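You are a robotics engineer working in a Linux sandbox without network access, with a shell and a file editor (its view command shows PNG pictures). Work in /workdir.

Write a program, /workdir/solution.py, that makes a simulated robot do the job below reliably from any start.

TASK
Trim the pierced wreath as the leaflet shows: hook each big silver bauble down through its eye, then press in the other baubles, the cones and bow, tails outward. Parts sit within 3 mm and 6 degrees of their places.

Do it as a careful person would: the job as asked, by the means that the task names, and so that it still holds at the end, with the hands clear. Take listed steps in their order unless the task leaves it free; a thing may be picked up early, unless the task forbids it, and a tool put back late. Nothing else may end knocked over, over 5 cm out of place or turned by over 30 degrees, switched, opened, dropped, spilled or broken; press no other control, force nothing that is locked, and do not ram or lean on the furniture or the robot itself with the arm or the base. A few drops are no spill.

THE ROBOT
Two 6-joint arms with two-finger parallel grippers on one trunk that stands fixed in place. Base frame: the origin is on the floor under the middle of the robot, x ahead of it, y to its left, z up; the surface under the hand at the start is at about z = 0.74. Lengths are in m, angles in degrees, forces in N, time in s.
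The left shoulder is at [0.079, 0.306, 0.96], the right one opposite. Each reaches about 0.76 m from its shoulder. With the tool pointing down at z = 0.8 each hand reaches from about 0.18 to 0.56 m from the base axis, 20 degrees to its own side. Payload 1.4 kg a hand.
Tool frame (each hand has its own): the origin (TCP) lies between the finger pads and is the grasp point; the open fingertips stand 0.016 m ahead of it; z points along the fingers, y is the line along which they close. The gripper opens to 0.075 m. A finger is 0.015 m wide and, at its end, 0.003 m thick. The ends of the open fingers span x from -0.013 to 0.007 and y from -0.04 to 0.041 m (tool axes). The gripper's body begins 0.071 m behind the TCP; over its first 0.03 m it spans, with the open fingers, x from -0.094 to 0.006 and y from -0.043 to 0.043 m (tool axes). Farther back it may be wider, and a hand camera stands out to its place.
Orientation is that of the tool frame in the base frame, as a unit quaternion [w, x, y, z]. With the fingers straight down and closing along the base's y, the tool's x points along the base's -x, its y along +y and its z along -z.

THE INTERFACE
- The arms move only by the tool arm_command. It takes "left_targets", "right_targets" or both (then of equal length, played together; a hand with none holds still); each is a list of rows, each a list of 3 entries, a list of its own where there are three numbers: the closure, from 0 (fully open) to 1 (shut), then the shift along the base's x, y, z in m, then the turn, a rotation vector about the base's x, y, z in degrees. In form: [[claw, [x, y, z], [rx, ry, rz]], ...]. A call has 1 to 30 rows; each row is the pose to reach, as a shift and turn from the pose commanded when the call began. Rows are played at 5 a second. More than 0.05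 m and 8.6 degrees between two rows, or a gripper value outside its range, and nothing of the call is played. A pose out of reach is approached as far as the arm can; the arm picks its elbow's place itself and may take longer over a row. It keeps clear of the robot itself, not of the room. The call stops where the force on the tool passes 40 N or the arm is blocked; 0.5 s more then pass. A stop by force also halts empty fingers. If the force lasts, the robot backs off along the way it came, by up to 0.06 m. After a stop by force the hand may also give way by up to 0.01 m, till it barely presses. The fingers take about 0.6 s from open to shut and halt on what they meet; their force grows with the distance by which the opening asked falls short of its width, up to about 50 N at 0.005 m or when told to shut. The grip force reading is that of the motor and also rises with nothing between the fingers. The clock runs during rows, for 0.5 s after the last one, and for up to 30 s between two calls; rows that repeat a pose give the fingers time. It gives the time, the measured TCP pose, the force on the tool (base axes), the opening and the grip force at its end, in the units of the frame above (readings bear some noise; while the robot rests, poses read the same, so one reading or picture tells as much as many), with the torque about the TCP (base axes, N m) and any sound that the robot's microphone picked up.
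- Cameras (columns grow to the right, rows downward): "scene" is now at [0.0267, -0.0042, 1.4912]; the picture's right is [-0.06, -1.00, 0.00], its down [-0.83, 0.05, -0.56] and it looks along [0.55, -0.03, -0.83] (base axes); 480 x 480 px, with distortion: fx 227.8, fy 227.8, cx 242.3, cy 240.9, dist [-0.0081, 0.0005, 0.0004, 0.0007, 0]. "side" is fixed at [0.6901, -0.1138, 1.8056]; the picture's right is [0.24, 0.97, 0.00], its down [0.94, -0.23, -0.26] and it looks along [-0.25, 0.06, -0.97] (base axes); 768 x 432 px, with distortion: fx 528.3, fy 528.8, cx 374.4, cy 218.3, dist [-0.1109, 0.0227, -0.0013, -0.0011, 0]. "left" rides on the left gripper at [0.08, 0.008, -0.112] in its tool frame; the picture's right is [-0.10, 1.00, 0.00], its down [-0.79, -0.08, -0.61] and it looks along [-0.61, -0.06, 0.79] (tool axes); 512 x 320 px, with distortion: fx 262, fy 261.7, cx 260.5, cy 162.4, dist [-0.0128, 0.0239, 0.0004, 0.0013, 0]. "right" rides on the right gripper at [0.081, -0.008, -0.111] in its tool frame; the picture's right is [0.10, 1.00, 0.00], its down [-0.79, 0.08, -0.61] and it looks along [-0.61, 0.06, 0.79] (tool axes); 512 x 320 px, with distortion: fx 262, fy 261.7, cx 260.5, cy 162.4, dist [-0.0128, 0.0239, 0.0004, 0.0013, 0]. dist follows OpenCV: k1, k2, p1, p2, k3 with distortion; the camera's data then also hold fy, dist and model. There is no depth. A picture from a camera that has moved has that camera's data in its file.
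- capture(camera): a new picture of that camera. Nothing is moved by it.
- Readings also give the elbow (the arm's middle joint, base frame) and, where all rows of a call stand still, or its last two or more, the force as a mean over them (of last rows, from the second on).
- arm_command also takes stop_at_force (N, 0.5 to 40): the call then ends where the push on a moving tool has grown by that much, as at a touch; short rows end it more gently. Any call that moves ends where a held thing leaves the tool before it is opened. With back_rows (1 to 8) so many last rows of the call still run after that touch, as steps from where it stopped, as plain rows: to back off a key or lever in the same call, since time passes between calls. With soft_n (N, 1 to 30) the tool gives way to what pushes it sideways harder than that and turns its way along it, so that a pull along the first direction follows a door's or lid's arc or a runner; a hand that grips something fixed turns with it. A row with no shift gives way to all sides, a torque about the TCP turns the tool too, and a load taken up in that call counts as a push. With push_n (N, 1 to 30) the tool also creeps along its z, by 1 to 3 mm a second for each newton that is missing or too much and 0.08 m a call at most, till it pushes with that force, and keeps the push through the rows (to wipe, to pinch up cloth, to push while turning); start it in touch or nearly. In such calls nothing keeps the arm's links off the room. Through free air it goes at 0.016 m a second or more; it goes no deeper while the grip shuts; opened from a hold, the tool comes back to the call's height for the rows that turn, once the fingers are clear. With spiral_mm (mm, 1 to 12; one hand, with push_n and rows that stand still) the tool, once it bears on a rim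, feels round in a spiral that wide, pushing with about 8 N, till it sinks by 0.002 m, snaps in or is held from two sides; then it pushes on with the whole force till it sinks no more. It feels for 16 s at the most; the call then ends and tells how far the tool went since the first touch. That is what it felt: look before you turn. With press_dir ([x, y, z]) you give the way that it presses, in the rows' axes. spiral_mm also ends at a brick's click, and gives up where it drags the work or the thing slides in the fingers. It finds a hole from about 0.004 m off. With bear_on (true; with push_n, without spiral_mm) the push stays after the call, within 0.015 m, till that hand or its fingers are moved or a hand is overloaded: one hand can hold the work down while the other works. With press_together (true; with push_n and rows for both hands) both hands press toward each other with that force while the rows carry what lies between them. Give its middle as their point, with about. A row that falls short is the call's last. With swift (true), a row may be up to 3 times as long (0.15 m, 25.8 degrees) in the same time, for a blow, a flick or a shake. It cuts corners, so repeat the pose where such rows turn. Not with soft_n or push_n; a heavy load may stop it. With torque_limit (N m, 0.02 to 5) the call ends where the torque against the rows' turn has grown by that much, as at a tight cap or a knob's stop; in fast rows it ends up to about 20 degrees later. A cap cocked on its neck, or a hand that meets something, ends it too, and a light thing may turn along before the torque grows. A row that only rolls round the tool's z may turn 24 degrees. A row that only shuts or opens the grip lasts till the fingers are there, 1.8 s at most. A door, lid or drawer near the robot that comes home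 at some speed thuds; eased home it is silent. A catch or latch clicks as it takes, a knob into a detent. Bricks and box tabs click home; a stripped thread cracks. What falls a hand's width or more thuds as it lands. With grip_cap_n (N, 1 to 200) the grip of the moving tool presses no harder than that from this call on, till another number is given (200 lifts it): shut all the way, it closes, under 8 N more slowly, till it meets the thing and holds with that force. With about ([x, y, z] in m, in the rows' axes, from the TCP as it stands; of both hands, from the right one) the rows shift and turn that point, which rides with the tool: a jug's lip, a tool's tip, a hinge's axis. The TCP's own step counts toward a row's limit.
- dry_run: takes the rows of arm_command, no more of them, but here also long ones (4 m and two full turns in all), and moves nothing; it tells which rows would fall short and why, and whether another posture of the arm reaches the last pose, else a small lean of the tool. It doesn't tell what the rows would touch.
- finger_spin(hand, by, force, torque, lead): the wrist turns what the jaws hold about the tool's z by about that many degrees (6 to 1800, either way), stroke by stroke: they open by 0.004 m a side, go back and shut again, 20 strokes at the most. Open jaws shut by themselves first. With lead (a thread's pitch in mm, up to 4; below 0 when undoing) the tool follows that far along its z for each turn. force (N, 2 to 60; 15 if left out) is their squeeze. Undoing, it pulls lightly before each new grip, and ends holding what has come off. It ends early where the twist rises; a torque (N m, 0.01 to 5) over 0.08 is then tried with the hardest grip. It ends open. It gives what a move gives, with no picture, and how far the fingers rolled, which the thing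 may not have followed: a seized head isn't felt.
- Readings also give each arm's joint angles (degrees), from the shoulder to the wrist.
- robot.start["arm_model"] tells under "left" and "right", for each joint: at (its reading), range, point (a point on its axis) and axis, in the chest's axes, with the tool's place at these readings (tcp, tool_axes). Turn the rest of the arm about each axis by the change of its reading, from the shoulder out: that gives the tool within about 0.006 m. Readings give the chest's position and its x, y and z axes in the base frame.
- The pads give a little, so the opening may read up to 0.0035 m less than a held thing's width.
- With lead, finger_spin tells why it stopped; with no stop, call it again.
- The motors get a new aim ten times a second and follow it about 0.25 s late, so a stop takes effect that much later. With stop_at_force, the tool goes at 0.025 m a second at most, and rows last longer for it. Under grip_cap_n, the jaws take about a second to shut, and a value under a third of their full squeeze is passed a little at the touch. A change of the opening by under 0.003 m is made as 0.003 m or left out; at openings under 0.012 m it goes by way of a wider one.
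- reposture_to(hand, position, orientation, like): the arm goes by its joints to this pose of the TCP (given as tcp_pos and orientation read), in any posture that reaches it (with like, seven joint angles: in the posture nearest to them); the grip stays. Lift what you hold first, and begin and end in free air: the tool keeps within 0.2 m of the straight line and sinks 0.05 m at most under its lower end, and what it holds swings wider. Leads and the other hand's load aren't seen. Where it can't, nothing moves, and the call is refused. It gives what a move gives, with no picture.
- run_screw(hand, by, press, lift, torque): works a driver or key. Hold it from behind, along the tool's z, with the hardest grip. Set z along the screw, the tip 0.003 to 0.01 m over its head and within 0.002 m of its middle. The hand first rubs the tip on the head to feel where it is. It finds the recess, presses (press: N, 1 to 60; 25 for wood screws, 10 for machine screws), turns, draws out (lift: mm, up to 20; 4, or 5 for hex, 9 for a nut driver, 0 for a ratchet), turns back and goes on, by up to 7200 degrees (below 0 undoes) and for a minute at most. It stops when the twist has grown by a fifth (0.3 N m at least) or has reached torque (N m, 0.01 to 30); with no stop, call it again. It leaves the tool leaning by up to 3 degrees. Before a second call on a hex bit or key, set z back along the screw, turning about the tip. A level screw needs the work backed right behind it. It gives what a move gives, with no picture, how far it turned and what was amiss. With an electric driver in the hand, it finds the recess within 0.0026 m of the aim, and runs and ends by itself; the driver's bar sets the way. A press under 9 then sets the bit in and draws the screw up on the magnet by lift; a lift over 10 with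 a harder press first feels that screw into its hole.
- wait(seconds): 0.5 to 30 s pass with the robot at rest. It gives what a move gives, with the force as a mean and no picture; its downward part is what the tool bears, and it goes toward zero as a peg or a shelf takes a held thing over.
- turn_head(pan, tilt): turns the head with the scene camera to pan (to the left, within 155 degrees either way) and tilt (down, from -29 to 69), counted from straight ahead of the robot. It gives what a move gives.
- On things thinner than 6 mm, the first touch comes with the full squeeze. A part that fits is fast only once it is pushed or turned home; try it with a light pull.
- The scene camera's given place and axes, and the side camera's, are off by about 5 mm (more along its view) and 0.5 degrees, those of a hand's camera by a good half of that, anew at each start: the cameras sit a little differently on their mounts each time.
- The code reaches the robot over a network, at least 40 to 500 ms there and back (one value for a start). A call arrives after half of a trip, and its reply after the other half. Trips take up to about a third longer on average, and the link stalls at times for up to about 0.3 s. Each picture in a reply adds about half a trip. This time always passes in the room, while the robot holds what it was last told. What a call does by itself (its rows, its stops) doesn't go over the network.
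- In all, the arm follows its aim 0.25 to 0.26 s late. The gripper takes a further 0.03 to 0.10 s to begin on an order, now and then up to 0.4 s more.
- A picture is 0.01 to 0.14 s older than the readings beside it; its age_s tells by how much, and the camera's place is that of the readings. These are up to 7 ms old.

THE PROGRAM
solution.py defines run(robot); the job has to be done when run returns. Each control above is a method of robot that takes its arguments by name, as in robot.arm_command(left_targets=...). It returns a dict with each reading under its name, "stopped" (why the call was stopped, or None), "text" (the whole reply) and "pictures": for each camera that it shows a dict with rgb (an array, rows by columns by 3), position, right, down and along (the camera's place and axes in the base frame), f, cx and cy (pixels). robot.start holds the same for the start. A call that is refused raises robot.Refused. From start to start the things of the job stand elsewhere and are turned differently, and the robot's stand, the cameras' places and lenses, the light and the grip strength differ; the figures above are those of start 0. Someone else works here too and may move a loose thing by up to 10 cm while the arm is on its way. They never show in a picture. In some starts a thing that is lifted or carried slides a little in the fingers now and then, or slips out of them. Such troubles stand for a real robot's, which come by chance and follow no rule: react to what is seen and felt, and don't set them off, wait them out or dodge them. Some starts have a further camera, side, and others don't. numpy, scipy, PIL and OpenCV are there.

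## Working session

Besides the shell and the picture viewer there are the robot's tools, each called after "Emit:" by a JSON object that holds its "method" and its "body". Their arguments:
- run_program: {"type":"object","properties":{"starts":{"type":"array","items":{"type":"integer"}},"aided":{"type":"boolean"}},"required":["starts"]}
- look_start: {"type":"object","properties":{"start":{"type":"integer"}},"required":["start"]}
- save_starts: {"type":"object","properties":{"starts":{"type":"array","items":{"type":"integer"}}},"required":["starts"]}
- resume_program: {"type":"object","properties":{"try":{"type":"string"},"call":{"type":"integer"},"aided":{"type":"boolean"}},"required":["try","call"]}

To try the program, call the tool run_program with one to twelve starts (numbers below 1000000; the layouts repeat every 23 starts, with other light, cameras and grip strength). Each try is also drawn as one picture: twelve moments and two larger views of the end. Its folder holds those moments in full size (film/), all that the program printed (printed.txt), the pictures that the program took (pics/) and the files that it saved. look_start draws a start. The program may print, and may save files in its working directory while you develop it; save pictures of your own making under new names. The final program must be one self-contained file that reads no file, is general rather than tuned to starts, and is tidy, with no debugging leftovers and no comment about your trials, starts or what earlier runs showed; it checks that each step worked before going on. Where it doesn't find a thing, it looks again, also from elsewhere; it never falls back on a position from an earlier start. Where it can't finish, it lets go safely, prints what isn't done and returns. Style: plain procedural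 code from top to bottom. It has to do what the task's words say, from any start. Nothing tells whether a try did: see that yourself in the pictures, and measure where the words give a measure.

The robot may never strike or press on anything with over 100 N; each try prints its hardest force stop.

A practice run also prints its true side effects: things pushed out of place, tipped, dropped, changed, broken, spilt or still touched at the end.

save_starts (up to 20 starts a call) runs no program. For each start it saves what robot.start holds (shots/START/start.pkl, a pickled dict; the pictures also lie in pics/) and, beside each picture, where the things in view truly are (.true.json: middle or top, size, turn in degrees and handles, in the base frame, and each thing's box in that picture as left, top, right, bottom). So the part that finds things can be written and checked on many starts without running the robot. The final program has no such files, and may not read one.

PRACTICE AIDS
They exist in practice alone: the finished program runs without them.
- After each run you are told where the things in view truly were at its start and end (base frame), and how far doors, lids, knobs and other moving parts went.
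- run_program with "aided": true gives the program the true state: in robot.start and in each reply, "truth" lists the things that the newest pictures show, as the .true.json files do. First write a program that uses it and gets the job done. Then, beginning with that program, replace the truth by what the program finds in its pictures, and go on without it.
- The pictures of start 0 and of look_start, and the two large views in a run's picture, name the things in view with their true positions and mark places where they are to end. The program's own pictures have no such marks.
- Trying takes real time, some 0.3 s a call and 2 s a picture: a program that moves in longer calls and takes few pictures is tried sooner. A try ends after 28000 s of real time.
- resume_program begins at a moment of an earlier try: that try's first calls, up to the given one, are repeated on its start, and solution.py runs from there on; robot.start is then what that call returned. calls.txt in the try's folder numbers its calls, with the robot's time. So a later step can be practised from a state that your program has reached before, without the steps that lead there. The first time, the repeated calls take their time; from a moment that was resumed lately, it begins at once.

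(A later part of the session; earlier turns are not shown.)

```bash
cd /workdir && cat src/j_job.py
```

```text
# ---------------------------------------------------------------- the job

TIME_LIMIT = 9000


def set_up():
    """Calibrate the arms and find everything on the table."""
    start_arms()
    for attempts_left in range(3, -1, -1):
        try:
            for arm in world.arms.values():
                park(arm)
            find_leaflet(overview := glance_at_wreath())
            find_surroundings(overview)
            calibrate()
            break
        except Trouble as trouble:
            print(trouble)
            if not attempts_left:
                raise
    search_table(world.arms.values())


def stands_in(part, place):
    """Whether a part stands in the hole of a place, at whatever depth."""
    mouth = carry(world.wreath, polar(HOLE_CIRCLE, PLACES[place][1] * DEG)[None])
    if part.kind == "silver":
        return norm(part.pose[:3, 3] - goals(place)[0, :3, 3]) < 4 * MM
    along = carry(inverse(part.pose), mouth)[0] - part.shape.marks[0]
    return part.pose[2, 2] > np.cos(42 * DEG) and norm(along[:2]) < 4 * MM and along[2] > MM


def off_seat(part, place):
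    """How far a part is from its place sideways and in height, whichever way it is turned."""
    local = carry(inverse(world.wreath), part.pose[None, :3, 3])[0] - polar(HOLE_CIRCLE, PLACES[place][1] * DEG)
    return np.abs([norm(local[:2]), local[2]] - np.array(SEATS[part.kind])[::2] * MM)


def is_fast(part, place):
    """Whether a part has been pressed or hooked into a place, so that the wreath would come along with it."""
    fixed = part.presses or part.snapped
    if part.kind == "silver":
        fixed = any(hook.kind == "hook" and is_fast(hook, place + 3) for hook in world.parts)
    return bool(fixed) and off_seat(part, place).max() < 4 * MM


def is_seated(part, place):
    """Whether a part was heard to snap into a place, or shows as deep in it after much pressing."""
    return is_fast(part, place) and (part.snapped or part.presses > 2 and off_seat(part, place)[1] < 1.5 * MM)


def is_home(part, place):
    off = difference(part.pose, goals(place)[0])
    if part.kind == "silver":
        return norm(off[:3]) < 3 * MM and norm(off[3:]) < (5 if is_fast(part, place) or world.steps[place] > 5 else 4) * DEG
    return is_seated(part, place) and (part.kind in ROUND or abs(off[5]) < 3.8 * DEG)


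def is_lying(part):
    """Whether a part lies loose, not in a hole."""
    spheres = placed(part.pose, part.shape.spheres)
    return (spheres[:, 2] - spheres[:, 3]).min() > support(part.pose[None, :3, 3])[0][0] - 3 * MM


def free_parts(place):
    """The parts that may go to a place: of its kind and not in another place of that kind."""
    kind = PLACES[place][0]
    others = [other for other, (host, _) in enumerate(PLACES) if host == kind != "silver" and other != place]
    return [part for part in world.parts if part.kind == kind and part.place is None
            and (part.holder or not any(stands_in(part, other) for other in others))]


def choose_part(place):
    """The part to go on with for a place: the one in hand, else the nearest that has not given trouble."""
    kind, goal = PLACES[place][0], goals(place)[0]
    if missing(kind) and not any(part.holder or part.failures < 5 for part in free_parts(place)):
        world.steps[place] += 3
        search_table(world.arms.values())
    if not free_parts(place):
        raise Trouble(f"no {kind} part is to be found")
    return min(free_parts(place), key=lambda part: (part.holder is None, not stands_in(part, place), part.failures // 5,
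                                                    part is not world.current, norm(part.pose[:3, 3] - goal[:3, 3])))


def find_way(part, ends):
    """The next leg toward one of the poses ends, or None; the grips are drawn by chance, so a second search may find one."""
    return plan(part, ends) or plan(part, ends)


def go_on_with_held(part, place):
    if leg := not has_slipped(part) and not is_inserted(part) and find_way(part, goals(place)):
        put(part, leg, place)
    else:
        set_down(part)


def drive_home(part, place):
    """Press on a part that stands in its place, swing it round, or grip it there to turn and press it."""
    rest = nearest_goal(part, place)
    off = difference(part.pose, rest)
    if part.kind == "hook" and is_seated(part, place):
        return swing(part, place)
    if part.kind != "silver" and abs(off[5]) < 3.5 * DEG and norm(off[3:]) < 15 * DEG and (part.failures + part.presses) % 3 < 2:
        return poke(part, place)
    leg = find_way(part, rest[None])
    if not leg or not leg.home:
        raise Trouble(f"there is no room to grip the {part.kind} part in its place")
    turn_home(part, place, take(part, leg))


def advance(place):
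    """Take the next step toward filling a place."""
    part = world.current = choose_part(place)
    if part.holder:
        return go_on_with_held(part, place)
    if not examine(part) or not is_new(part):
        forget(part)
        adopt_parts(part.views, 2)
        raise Trouble(f"the {part.kind} part is not where it was")
    if part.kind == "hook" and is_seated(part, place):
        part.pose = fit_swung(part, place, part.views)
    off = difference(part.pose, nearest_goal(part, place))
    print("  off", off * np.repeat([1e3, 1 / DEG], 3), stands_in(part, place), is_fast(part, place))  #D
    dev_mark("seen", part, part.pose)  #D
    if is_home(part, place):
        part.place = place
        return
    if not any(part is free for free in free_parts(place)):
        return
    started = part.kind != "silver" and stands_in(part, place) and part.presses < 4 and norm(off[3:]) < 45 * DEG
    if started or is_fast(part, place):
        return drive_home(part, place)
    check_boards(part.views)
    check_neighbours(part)
    stroke = is_lying(part) and stands_up(part) and plan_stroke(part)
    leg = None if stroke else find_way(part, goals(place))
    if is_lying(part) and not stroke and (leg is None or part.failures > 2 + 2 * part.strokes):
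        stroke = plan_stroke(part)
    if stroke:
        return rake(part, stroke)
    if leg is None:
        raise Trouble(f"there is no way to bring the {part.kind} part to its place")
    take(part, leg)
    lift(part, leg)
    put(part, leg, place)


def is_due(place):
    """Whether a place is still to be filled, and can be: a hook needs its bauble."""
    return not part_at(place) and (PLACES[place][0] != "hook" or part_at(place - 3) is not None)


def fill(place, patience):
    """Work on a place till its part is home or so many steps have been spent on it."""
    while is_due(place) and world.steps[place] < patience and world.clock < TIME_LIMIT:
        print("STEP place", place, "n", world.robot.n, "t %.0f" % world.robot.clock)  #D
        world.steps[place] += 1
        try:
            try:
                advance(place)
                world.wreath_sure = world.boards_sure = False
            except WreathLost as trouble:
                print(trouble)
                find_wreath_again()
        except (Trouble, ValueError) as trouble:
            print(trouble)
            print(__import__("traceback").format_exc() * isinstance(trouble, ValueError), end="")  #D
            if world.current:
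                world.current.failures += 1
        dev_checkpoint()  #D
    free_hands()
    for part in world.parts:
        part.views = []


def free_hands():
    """Set down whatever is held, or let it go where it is if there is no way to a free spot."""
    for part in world.parts:
        for way in (set_down, set_down, set_down, let_go):
            try:
                if part.holder:
                    way(part)
            except Trouble as trouble:
                print(trouble)


def inspect():
    """Look over the wreath; a part that does not show as it should has to be looked at closely."""
    views = []
    for arm in [*world.arms.values()] * 2:
        views.append(look_at_wreath(arm, 0.24, 0.34))
        register(views[-1])
    for part in world.parts:
        if part.place is not None:
            home = nearest_goal(part, part.place) if part.kind in ROUND else goals(part.place)[0]
            fit = fit_part(part, views, home, spring(1.5 * MM, 3 * DEG), (4, 3, 2, 2))
            off = difference(fit.pose, home)
            print("  inspect", part.place, part.kind, off * np.repeat([1e3, 1 / DEG], 3), fit.met, fit.expected)  #D
            if fit.met.sum() < 0.35 * fit.expected.sum() or norm(off[:3]) > 3 * MM or norm(off[3:]) > 5 * DEG:
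                part.place = None


def trim(count, patiences=(16, 36)):
    """Fill the first so many places in their order, and go over those again that are left."""
    for patience in patiences:
        for place in range(count):
            fill(place, patience)


def do_job():
    for count in (3, 6, len(PLACES)):
        trim(count)
    try:
        inspect()
    except WreathLost:
        find_wreath_again()
        inspect()
    trim(len(PLACES), [42])


def run(robot):
    world.robot = robot
    try:
        set_up()
        do_job()
    except Trouble as trouble:
        print(trouble)
    finish()


def finish():
    """Get the hands clear and tell what is left undone."""
    free_hands()
    for arm in world.arms.values():
        try:
            park(arm)
        except Trouble as trouble:
            print(trouble)
    for place, (kind, angle) in enumerate(PLACES):
        if not part_at(place):
            print(f"Not done: the {kind} part at {angle:.0f} degrees on the wreath.")
```

```bash
cd /workdir && cat src/i_carry.py
```

```text
# ---------------------------------------------------------------- taking and putting

FIRM_GRIP, LEG_GRIP, LIGHT_GRIP = 35, 12, 8
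GIVE = {"hook": 2 * MM}
TURNS_IN_HAND = (0, 9, -9, 18, -18, 30, -30, 44, -44)


def approach(part, leg, gap):
    """Bring the open hand over a part and see from there just where it is; gives the correction to the wreath's frame."""
    arm, goal = leg.arm, part.pose @ leg.grip
    hover = joints_for(arm, shifted(goal, APPROACH * way_out(goal)))
    make_way(arm, hover)
    set_fingers(arm, gap)
    travel(arm, hover)
    check_boards([view := look(arm)])
    correction = register(view) if is_on_wreath(part.pose) else np.eye(4)
    fit = fit_part(part, [view], part.pose, spring([1.2 * MM, 1.2 * MM, 0.4 * MM], 0.7 * DEG), (6, 4, 3, 2))
    print("  before the grip", difference(fit.pose, part.pose) * np.repeat([1e3, 1 / DEG], 3), fit.met, fit.expected)  #D
    if fit.met.sum() < 0.35 * fit.expected.sum():
        raise Trouble(f"the {part.kind} part has moved")
    part.pose = settled(part.shape, fit.pose)
    return correction


def touch_down(arm, goal):
    """Lower the fingertips onto what lies under the pose goal; if they slide or stay high, do it again."""
    aimed = goal
    for attempts_left in (2, 1, 0):
        near = on_arc(arm, aimed, PINCH, 2.5 * MM)
        glide(arm, near)
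        steer(arm, near, PINCH, MM, 2 * MM)
        sink(arm, aimed, PINCH)
        bear(arm, -3 * UP, PINCH)
        if miss_at(arm, goal, PINCH)[2] < -1.5 * MM:
            bear(arm, -5 * UP, PINCH)
        relax(arm)
        miss = miss_at(arm, goal, PINCH)[:3]
        if miss[2] < -(4 + 2 * attempts_left) * MM:
            raise Trouble(f"the {arm.name} hand does not get down")
        if norm(miss[:2]) < 2 * MM and miss[2] > -2.5 * MM or not attempts_left:
            return
        print("  slid", miss * 1e3)  #D
        glide(arm, shifted(tool_of(arm), 4 * MM * UP))
        aimed = shifted(aimed, miss * [0.5, 0.5, 0])


def reach_in(arm, goal, way, low):
    """Bring the hand into a pose from the given way; where that is low, down till the fingertips touch."""
    ready = short_of(arm, goal, PINCH, 0.022 * way)
    glide(arm, ready, PINCH, 0.008)
    steer(arm, ready, PINCH, 1.5 * MM, 5 * MM)
    if low:
        touch_down(arm, goal)
    else:
        glide(arm, goal)
        steer(arm, goal, PINCH, MM, 2 * MM)
    dev_show(arm, "at grip %s" % (miss_at(arm, goal, PINCH) * np.repeat([1e3, 1 / DEG], 3)))  #D


def is_low(part, leg):
    """Whether the fingertips come down on what the part lies on."""
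    return placed(part.pose @ leg.grip, hand_spheres(leg.width))[:, 2].min() - support(part.pose[None, :3, 3])[0][0] < 2 * MM


def is_askew(leg):
    return norm(difference(leg.grip, leg.squared)[3:]) > 3 * DEG


def back_off(arm, width, way):
    """Open the fingers a little beyond a width and draw them back along a way."""
    relax(arm)
    set_fingers(arm, max(arm.gap + 0.002, width) + 2 * RELEASE)
    start = tool_of(arm)
    glide(arm, short_of(arm, start, PINCH, 0.022 * way))
    glide(arm, shifted(start, APPROACH * way), PINCH, 0.008)


def close_on(part, leg, T, way, low):
    """Bring the fingers around a part at the pose T and shut them on it."""
    arm = leg.arm
    try:
        reach_in(arm, T @ leg.grip, way, low)
        off = difference(inverse(tool_of(arm)) @ T, inverse(leg.grip))
        set_fingers(arm, 0, grip_cap_n=LIGHT_GRIP if is_askew(leg) else LEG_GRIP if by_legs(part, leg.width) else FIRM_GRIP)
        dev_show(arm, "closed on %.1f" % (leg.width * 1e3))  #D
        if not leg.width - GIVE.get(part.kind, 0.005) < arm.gap < leg.width + 0.003 + 0.002 * is_askew(leg):
            raise Trouble(f"the {part.kind} part was not gripped as planned")
    except Trouble:
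        back_off(arm, leg.width + PLAY, way)
        raise
    part.holder, part.width, part.gap = arm, leg.width, arm.gap
    part.in_hand = nudged(inverse(leg.grip), off * [1, 0, not low, 0, 1, 0])


def take(part, leg):
    """Grip a part as planned; gives the correction from the arm's frame to the wreath's."""
    correction = approach(part, leg, leg.width + 2 * PLAY)
    T = inverse(correction) @ part.pose
    close_on(part, leg, T, way_out(T @ leg.grip), is_low(part, leg))
    return correction


def rake(part, stroke):
    """Push or draw a lying part with the fingertips to where it is easier to grip."""
    arm, correction = stroke.arm, approach(part, stroke, stroke.width)
    start, low = inverse(correction) @ part.pose @ stroke.grip, is_low(part, stroke)
    try:
        reach_in(arm, start, way_out(start), low)
        part.pose, part.strokes = stroke.rests[0], part.strokes + 1
        for shift in np.linspace(0, stroke.shift, int(norm(stroke.shift) / 0.025) + 2)[1:]:
            glide(arm, shifted(start, shift - low * MM * UP), PINCH, 0.004)
        dev_show(arm, "raked %s" % (miss_at(arm, shifted(start, stroke.shift), PINCH)[:3] * 1e3))  #D
    finally:
        end = tool_of(arm)
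        glide(arm, shifted(end, 0.01 * way_up(end) - 0.002 * unit(stroke.shift)))
        glide(arm, shifted(end, APPROACH * way_up(end)), PINCH, 0.008)


def has_slipped(part):
    """Whether the fingers have closed further on a held part: it may then hang in them any way, or be gone."""
    return abs(part.holder.gap - part.gap) > 0.001 + 0.05 * part.gap


def check_grip(part):
    if has_slipped(part):
        raise Trouble(f"the {part.kind} part has slipped in the fingers")


def set_upright(part):
    """Right a gripped part that leans in a hole: if it were pulled so, it would jam and take the hole along."""
    arm = part.holder
    pivot = carry(part.in_hand, part.shape.marks[:1] + 0.01 * UP)[0]
    lean = np.cross((tool_of(arm) @ part.in_hand)[:3, 2], UP)
    if norm(lean) > 1.5 * DEG:
        goal = nudged(tool_of(arm) @ pose(pivot), np.r_[MM * UP, lean]) @ pose(-pivot)
        glide(arm, goal, pivot)
        steer(arm, goal, pivot, MM, 3 * MM)


def is_inserted(part):
    """Whether the stem or leg of a held part is in a hole of the wreath."""
    return part.kind != "silver" and depth_of(part, tool_of(part.holder) @ part.in_hand) > 3 * MM


def draw_out(part):
    """Draw a held part straight up from the wreath; if that comes along, put it back and let go."""
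    arm, inserted = part.holder, is_inserted(part)
    start, tip = tool_of(arm), carry(part.in_hand, part.shape.marks[:1])[0]
    glide(arm, shifted(start, (depth_of(part, start @ part.in_hand) + 0.01) * UP), tip, 0.003)
    if inserted:
        world.wreath_sure = False
        try:
            register(look(arm))
        except WreathLost:
            glide(arm, start, tip)
            let_go(part)
            raise


def lift(part, leg):
    """Lift a gripped part; if it slips, put it back."""
    arm, standing = part.holder, part.kind != "silver" and part.pose[2, 2] > np.cos(15 * DEG)
    start, tip = tool_of(arm), carry(part.in_hand, part.shape.marks[:1])[0] if standing else PINCH
    if standing:
        set_upright(part)
    upright = tool_of(arm)
    if is_inserted(part):
        draw_out(part)
    try:
        glide(arm, shifted(upright, 0.04 * way_up(upright)), tip, 0.004 if standing else 0.007)
        if is_askew(leg):
            set_fingers(arm, 0, grip_cap_n=FIRM_GRIP)
            part.gap, part.in_hand = max(arm.gap, part.width - 0.002), inverse(leg.squared)
        check_grip(part)
    except Trouble:
        glide(arm, shifted(start, 0.002 * UP), tip)
        let_go(part)
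        raise
    part.presses, part.snapped = 0, False


def clear_of_hand(arm, eyes, points):
    """Whether the line of sight from each eye through each point passes the arm's gripper with a margin."""
    frame = inverse(tool_of(arm))
    eyes, points = carry(frame, eyes)[:, None], carry(frame, points)
    clear = np.ones((len(eyes), len(points)), bool)
    for piece in gripper_pieces(arm.gap) + BODY_PIECES:
        faces = np.unique(ConvexHull(piece).equations.round(5), axis=0)
        slope = (points - eyes) @ faces[:, :3].T + 1e-12
        meets = (2.5 * MM - faces[:, 3] - eyes @ faces[:, :3].T) / slope
        clear &= np.where(slope < 0, meets, 0).max(-1) > np.where(slope > 0, meets, np.inf).min(-1)
    return clear


def watch(part, fit):
    """A picture of a held part's stem, leg or eye from the other hand, across the way in which its fit is doubtful."""
    holder, arm = part.holder, other_arm(part.holder)
    marks = carry(tool_of(holder) @ part.in_hand, np.linspace(part.shape.marks[0], part.shape.root, 6))
    q, cameras = standpoints(arm, marks[2], 0.14, 0.42, 72 * DEG)
    eyes, earlier = cameras[:, :3, 3], unit(np.array([view.pose[:3, 3] for view in part.views]) - marks[2])
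    sights, doubtful = unit(eyes - marks[2]), np.r_[np.linalg.eigh(tip_doubt(part, fit))[1][:, 1], 0]
    across = np.cross(doubtful, unit(marks[0] - marks[-1])) if part.kind != "silver" else UP
    shown = clear_of_hand(holder, eyes, marks) * (0.5 + 0.5 * plain_behind(eyes, marks))
    body = placed(tool_of(holder) @ part.in_hand, part.shape.spheres[part.shape.spheres[:, 3] > 0.01])
    shown *= np.array([in_sight(mark, eyes, body) for mark in marks]).T
    merit = (5 * np.abs(sights @ across) + 4 * np.minimum(norm(sights[:, None] - earlier).min(1), 0.5)
             - norm(eyes - marks[2]) / 0.07)
    best = safe_ones(arm, q, merit + 10 * shown.mean(1), 80)
    covers = np.vstack([body] + part_spheres())
    shown = [(shown[i] * in_sight(eyes[i], marks, covers)).mean() for i in best]
    return look_from_best(arm, q[best], merit[best] + 10 * np.array(shown))


def fit_in_hand(part, views, tool, angles):
    """The best fit of a held part, which may have slid in the fingers or turned about the line between them."""
    R, free = np.kron(np.eye(2), tool[:3, :3]), 8 * DEG if part.kind in ("red", "gold") or part.width < 0.005 else 2 * DEG
    stiffness = R @ spring([1.5 * MM, 0.4 * MM * views[0].slack, 1.5 * MM], [free, 5 * DEG, free]) @ R.T
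    fits, merits = [], []
    for angle in angles:
        turned = pose(PINCH) @ turn(1, angle * DEG) @ pose(-PINCH)
        fits.append(fit := fit_part(part, views, tool @ turned @ part.in_hand, stiffness))
        merits.append(merit_of(part.shape, fit) - abs(angle) / 4)
        if is_certain(part, fit) and angle == 0:
            break
    return fits[np.argmax(merits)]


def tip_doubt(part, fit):
    """The covariance of where a fit has the part's tip, as seen from above."""
    lever = np.c_[np.eye(3), np.cross(np.eye(3), fit.pose[:3, :3] @ part.shape.marks[0]).T][:2]
    return lever @ fit.covariance @ lever.T


def is_certain(part, fit):
    """Whether a fit has clearly met the part's stem, leg or eye, from sides enough to tell where its tip is."""
    return proof_of(part.shape, fit) > 9 and np.linalg.eigvalsh(tip_doubt(part, fit))[1] < (1.1 * MM) ** 2


def accept_in_hand(part, fit, tool):
    """Go by a fit of a held part from now on; if that is poor, the part counts as slipped."""
    if share_met(fit) < 0.3:
        part.gap = OPENING
        raise Trouble(f"the {part.kind} part is not seen in the fingers")
    part.in_hand = inverse(tool) @ fit.pose


def measure_in_hand(part):
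    """See from both hands how a part sits in the fingers; gives the correction from the arm's frame to the wreath's."""
    arm = part.holder
    part.views = [look(arm)]
    correction = register(part.views[0])
    tool = correction @ tool_of(arm)
    fit = fit_in_hand(part, part.views, tool, [0])
    for _ in range(3):
        try:
            part.views.append(view := watch(part, fit))
        except Trouble as trouble:
            print(trouble)
            continue
        register(view)
        fit = fit_in_hand(part, part.views, tool, TURNS_IN_HAND)
        print("  in hand", difference(inverse(tool) @ fit.pose, part.in_hand) * np.repeat([1e3, 1 / DEG], 3), fit.met, fit.expected, "proof %.0f" % proof_of(part.shape, fit), "doubt", np.linalg.eigvalsh(tip_doubt(part, fit)) ** .5 * 1e3, dev_truth(part))  #D
        if is_certain(part, fit):
            break
    dev_mark("hand", part, fit.pose, tool)  #D
    if not world.wreath_sure and not any(view.registered for view in part.views):
        raise WreathLost("the wreath is not made out")
    accept_in_hand(part, fit, tool)
    return correction


def depth_of(part, rest):
    """How far a part at rest reaches into the wreath."""
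    spheres = placed(rest, part.shape.spheres)
    return max(WREATH_TOP - (spheres[:, 2] - spheres[:, 3]).min(), 0) * is_on_wreath(rest)


def spun_to_suit(part, rest):
    """A resting pose of a round part, spun about its axis so that the hand turns least."""
    if part.kind in ROUND:
        R = rest[:3, :3].T @ (tool_of(part.holder) @ part.in_hand)[:3, :3]
        return rest @ turn(2, np.arctan2(R[1, 0] - R[0, 1], R[0, 0] + R[1, 1]))
    return rest


def lower(part, rest, correction):
    """Bring a held part down to its rest; tells whether it went in."""
    arm, depth = part.holder, depth_of(part, rest)
    goal = inverse(correction) @ rest @ inverse(part.in_hand)
    tip = carry(part.in_hand, part.shape.marks[:1] * (part.kind != "silver"))[0]
    loose = part.kind == "silver" or not depth
    mouth = goal if loose else shifted(goal, (depth - MM) * UP)
    if joint_room(joints_for(arm, shifted(goal, np.multiply.outer([-0.003, depth + 0.012], UP)))).min() < 0:
        raise Trouble(f"the {arm.name} arm does not reach down")
    above = on_arc(arm, mouth, tip, 4.5 * MM)
    ready = short_of(arm, above, tip, 0.008 * UP)
    glide(arm, ready, tip)
    steer(arm, ready, tip, 1.5 * MM, 4 * MM)
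    glide(arm, above, tip)
    steer(arm, above, tip)
    dev_show(arm, "above %s" % (miss_at(arm, above, tip) * np.repeat([1e3, 1 / DEG], 3)))  #D
    stays = sink(arm, shifted(mouth, -3 * MM * UP * (not loose)), tip)
    dev_show(arm, "sunk %s stays %.1f" % (miss_at(arm, mouth, tip) * np.repeat([1e3, 1 / DEG], 3), stays * 1e3))  #D
    if loose:
        bear(arm, -3 * UP * (depth > 0), tip)
        dev_show(arm, "bears %s" % (miss_at(arm, goal, tip) * np.repeat([1e3, 1 / DEG], 3)))  #D
        return -miss_at(arm, goal, tip)[2] < 3 * MM
    for force in (2, 4, 7):
        if stays < 1.5 * MM:
            glide(arm, shifted(tool_of(arm), miss_at(arm, goal, tip)[2] * UP), tip, 0.003)
        bear(arm, -force * UP, tip)
        dev_show(arm, "bears %.1f %s" % (force, miss_at(arm, goal, tip) * np.repeat([1e3, 1 / DEG], 3)))  #D
        stays = -miss_at(arm, mouth, tip)[2] + 3 * MM
        if norm(miss_at(arm, goal, tip)[:2]) > 6 * MM:
            return False
        if -miss_at(arm, goal, tip)[2] < 0.45 * depth:
            return True
    return False


def press(part, arm, point):
    """Push down harder and harder till something snaps home. An aim far beyond the tool would stop the arm as blocked,
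    so the pushes are short and no harder than its posture allows."""
    levers = leverage(arm, arm.q, point)[:3]
    start, most = tool_of(arm), 0.2 / norm(levers @ (levers[2] / STIFFNESS))
    part.presses += 1
    for force in (8, 14, 20, 26, 32):
        if "snap" not in world.heard and not part.snapped and norm(miss_at(arm, start, point)[:2]) < 5 * MM:
            bear(arm, -4 * UP, point, -min(force, most) * UP)
            dev_show(arm, "press %d" % min(force, most))  #D
    relax(arm)


def has_snapped(part, place):
    """Whether a part was heard to snap home; it then counts as placed, unless it is to be turned a certain way."""
    part.snapped |= "snap" in world.heard
    if part.snapped and part.kind in ROUND:
        part.place = place
    return part.snapped


def let_go(part):
    arm = part.holder
    part.pose, part.holder = tool_of(arm) @ part.in_hand, None
    back_off(arm, part.width, way_out(tool_of(arm)))


def hand_over(part, taker):
    """Pass a held part to the other hand, which takes it as planned."""
    giver, arm, width = part.holder, taker.arm, part.width
    meeting = plan_meeting(part, taker)
    make_way(giver, meeting)
    travel(giver, meeting)
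    check_grip(part)
    tool = tool_of(giver)
    set_fingers(arm, taker.width + 2 * PASS_PLAY)
    travel(arm, joints_for(arm, tool @ part.in_hand @ taker.grip @ pose(-STANDOFF * UP)))
    part.views = [look(giver), view := look(arm)]
    view.slack = 3
    if by_legs(part, width):
        view.free = np.maximum(view.free, blot(view, [carry(tool @ part.in_hand, part.shape.solids[0])], 16))
    fit = fit_in_hand(part, part.views, tool, TURNS_IN_HAND)
    print("  to pass", difference(inverse(tool) @ fit.pose, part.in_hand) * np.repeat([1e3, 1 / DEG], 3), fit.met, fit.expected, "proof %.0f" % proof_of(part.shape, fit), dev_truth(part))  #D
    dev_mark("pass", part, fit.pose, tool)  #D
    accept_in_hand(part, fit, tool)
    if room_between((part.in_hand @ taker.grip)[None], np.array([width]), np.array([taker.width]))[0] < MM:
        raise Trouble(f"the {part.kind} part has moved in the fingers")
    view.slack = 0.3
    T = fit_part(part, [view], fit.pose, spring(1.5 * MM, 0.3 * DEG), (6, 4, 3, 2)).pose
    close_on(part, taker, T, -(T @ taker.grip)[:3, 2], False)
    back_off(giver, width, -tool[:3, 2])


def check_eye(hook, place):
    """Make sure in the pictures of a held hook that the eye of the bauble in a place still lies over the hole."""
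    bauble, home = part_at(place), goals(place)[0]
    fit = fit_part(bauble, hook.views, home, spring(MM, [3 * DEG, 3 * DEG, 10 * DEG]))
    off, proof = carry(fit.pose, bauble.shape.marks)[0] - carry(home, bauble.shape.marks)[0], proof_of(bauble.shape, fit)
    print("  eye", off * 1e3, fit.met, fit.expected, "proof %.0f" % proof)  #D
    gone = fit.met[0] < 0.4 * fit.expected[0] - 10 or proof < -14
    if (gone or proof > 9 and norm(off[:2]) > 3.5 * MM) and not bauble.doubted:
        bauble.doubted, bauble.place = True, None
        set_down(hook)
        raise Trouble("the silver bauble's eye is not over the hole")


def put(part, leg, place):
    """Carry a held part to its next rest on the way to a place, and leave it there."""
    arm = part.holder
    for _ in range(4):
        if leg.taker:
            return hand_over(part, leg.taker)
        depth = depth_of(part, leg.rest)
        hover = joints_for(arm, shifted(leg.rest, (depth + 0.016) * UP) @ inverse(part.in_hand))
        make_way(arm, hover)
        travel(arm, hover)
        check_grip(part)
        if not depth:
            check_boards([look(arm)])
        correction = measure_in_hand(part) if depth else np.eye(4)
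        leg.rest = spun_to_suit(part, leg.rest)
        if norm(difference(inverse(correction) @ leg.rest, tool_of(arm) @ part.in_hand)[3:]) < 5 * DEG:
            break
        leg = plan(part, goals(place)) or leg
    else:
        raise Trouble(f"the {part.kind} part keeps turning in the fingers")
    if leg.home and part.kind == "hook":
        check_eye(part, place - 3)
    make_way(arm, arm.q, 0.045)
    world.heard = ""
    if not lower(part, shifted(leg.rest, leg.lift * UP), correction):
        relax(arm)
        draw_out(part)
        raise Trouble(f"the {part.kind} part does not go in")
    if leg.home and not leg.lift and part.kind != "silver":
        press(part, arm, carry(part.in_hand, part.shape.marks[:1])[0])
    home = leg.home and has_snapped(part, place)
    print("  left at", difference(correction @ tool_of(arm) @ part.in_hand, leg.rest) * np.repeat([1e3, 1 / DEG], 3))  #D
    let_go(part)
    part.pose, part.failures = shifted(leg.rest, leg.lift * UP * (leg.home and not home)), 0


def turn_home(part, place, correction):
    """Turn a gripped part that already stands in its place till it is as it should be, and press it home."""
    arm, pivot = part.holder, carry(part.in_hand, part.shape.marks[:1] * [1, 1, 0.5] * (part.kind != "silver"))[0]
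    rest = nearest_goal(part, place)
    goal = inverse(correction) @ rest @ inverse(part.in_hand)
    level = shifted(goal, (MM - miss_at(arm, goal, pivot)[2]) * UP)
    world.heard = ""
    glide(arm, level, pivot)
    steer(arm, level, pivot, MM, 3 * MM)
    dev_show(arm, "turned %s" % (miss_at(arm, goal, pivot) * np.repeat([1e3, 1 / DEG], 3)))  #D
    bear(arm, -3 * UP, pivot)
    if part.kind != "silver":
        press(part, arm, pivot)
        has_snapped(part, place)
    let_go(part)
    part.pose = rest


def set_down(part):
    """Leave a held part on a free spot of the table, however it is held; a ball inside the ring, where it cannot roll off."""
    if is_inserted(part):
        return let_go(part)
    arm, count = part.holder, 2000
    T = np.concatenate([turn(2, any_angles(count)) @ tool_of(arm), downward(count, 40 * DEG)])
    inside = np.arange(2 * count) % 4 < 1
    T[:, :2, 3] = world.wreath[:2, 3] + random.uniform([-0.2, -0.4], [0.15, 0.3], (2 * count, 2)) * (1 - 0.9 * inside[:, None])
    spheres = placed(T, np.vstack([hand_spheres(arm.gap + 0.008), load_spheres(arm)]))
    drop = (spheres[..., 2] - spheres[..., 3]).min(1) - TABLE - 0.003
    T[:, 2, 3], spheres[..., 2] = T[:, 2, 3] - drop, spheres[..., 2] - drop[:, None]
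    centres = (T @ part.in_hand)[:, :3, 3]
    heights, within = support(centres)
    q, hover = joints_for(arm, T), joints_for(arm, shifted(T, APPROACH * UP))
    room = np.min([room_of(spheres, part, 0.02), within / 3, link_room(arm, q, part)], 0) - (heights > TABLE)
    effort = strain(q) + strain(hover) + joint_distance(arm.q, np.nan_to_num(q)) / 4 - inside * (part.shape.radius > 0)
    best = np.argmax(np.minimum(room, 0.02) - 10 * np.maximum(0.004 - room, 0) - 0.5 * centres[:, 2] - effort / 100)
    make_way(arm, hover[best])
    travel(arm, hover[best])
    glide(arm, T[best])
    let_go(part)
    part.pose[2, 3] = min(part.pose[2, 3], TABLE + part.shape.core + 0.005)


def poke(part, place):
    """Press a part that stands in its place home with the fingertips."""
    rest = nearest_goal(part, place)
    leg = plan_poke(part, rest)
    arm, correction = leg.arm, approach(part, leg, leg.width)
    T = inverse(correction) @ part.pose
    point = carry(inverse(leg.grip), np.array([POKES[part.kind][0]]) * MM)[0]
    goal = pose(carry(T @ leg.grip, point[None])[0], (rest @ leg.grip)[:3, :3]) @ pose(-point)
    near = on_arc(arm, goal, point, 3.5 * MM)
    ready = short_of(arm, near, point, 0.012 * UP)
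    glide(arm, ready, point, 0.008)
    steer(arm, ready, point, 1.5 * MM, 4 * MM)
    glide(arm, near, point)
    steer(arm, near, point, MM, 2 * MM)
    world.heard = ""
    dev_show(arm, "poke from %s" % (miss_at(arm, goal, point) * np.repeat([1e3, 1 / DEG], 3)))  #D
    sink(arm, goal, point)
    if (height := part.pose[2, 3] - rest[2, 3]) > 4 * MM:
        glide(arm, shifted(goal, (2 * MM - height) * UP), point, 0.003)
    bear(arm, -3 * UP, point)
    press(part, arm, point)
    if has_snapped(part, place):
        part.pose = rest
    glide(arm, shifted(tool_of(arm), 0.015 * UP))
    glide(arm, shifted(goal, APPROACH * UP), PINCH, 0.008)


def fit_swung(part, place, views):
    """The pose of a seated hook, which can only have swung about its long leg."""
    home = nearest_goal(part, place)
    twist = np.r_[9 * MM * home[:3, 1], UP] * 10 * DEG
    fit = fit_part(part, views, home, np.linalg.inv(np.linalg.inv(spring(0.4 * MM, DEG)) + np.outer(twist, twist)))
    print("  swung", difference(fit.pose, goals(place)[0]) * np.repeat([1e3, 1 / DEG], 3), fit.met, fit.expected, "sd %.1f" % (fit.covariance[5, 5] ** .5 / DEG), dev_truth(part))  #D
    return fit.pose if share_met(fit) > 0.4 else home


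def swing(part, place):
    """Swing a seated hook round with the fingertips, in steps that end as the pictures tell."""
    part.pose = nearest_goal(part, place)
    stroke = plan_swing(part, angle := swing_left(part, place))
    arm, sense, frame = stroke.arm, np.sign(angle), inverse(approach(part, stroke, 0))
    part.pose = nearest_goal(part, place)
    start, late = frame @ part.pose @ stroke.grip, 0

    def meeting(hook):
        return frame @ beside_bead(hook, sense, stroke.lean, stroke.spin)[0]

    try:
        reach_in(arm, start, way_up(start), False)
        for _ in range(16):
            left = sense * (swing_left(part, place) - angle + stroke.angle)
            if left < 2.5 * DEG or late > 4 * MM or abs(miss_at(arm, start, PINCH)[2]) > 4 * MM:
                break
            part.pose = swung(part, sense * min(0.75 * left, 15 * DEG))
            glide(arm, goal := shifted(meeting(part.pose), late * sense * part.pose[:3, 1]), PINCH, 0.003)
            steer(arm, goal, PINCH, 0.7 * MM + 3 * MM * left, 2 * MM)
            register(view := look(arm))
            part.pose = fit_swung(part, place, [view])
            late = max(-sense * miss_at(arm, meeting(part.pose), PINCH)[:3] @ part.pose[:3, 1], -2 * MM)
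            dev_show(arm, "late %.1f %s" % (late * 1e3, miss_at(arm, goal, PINCH) * np.repeat([1e3, 1 / DEG], 3)))  #D
    finally:
        glide(arm, shifted(tool_of(arm), -4 * MM * sense * part.pose[:3, 1]))
        glide(arm, shifted(tool_of(arm), APPROACH * way_up(start)), PINCH, 0.008)
```

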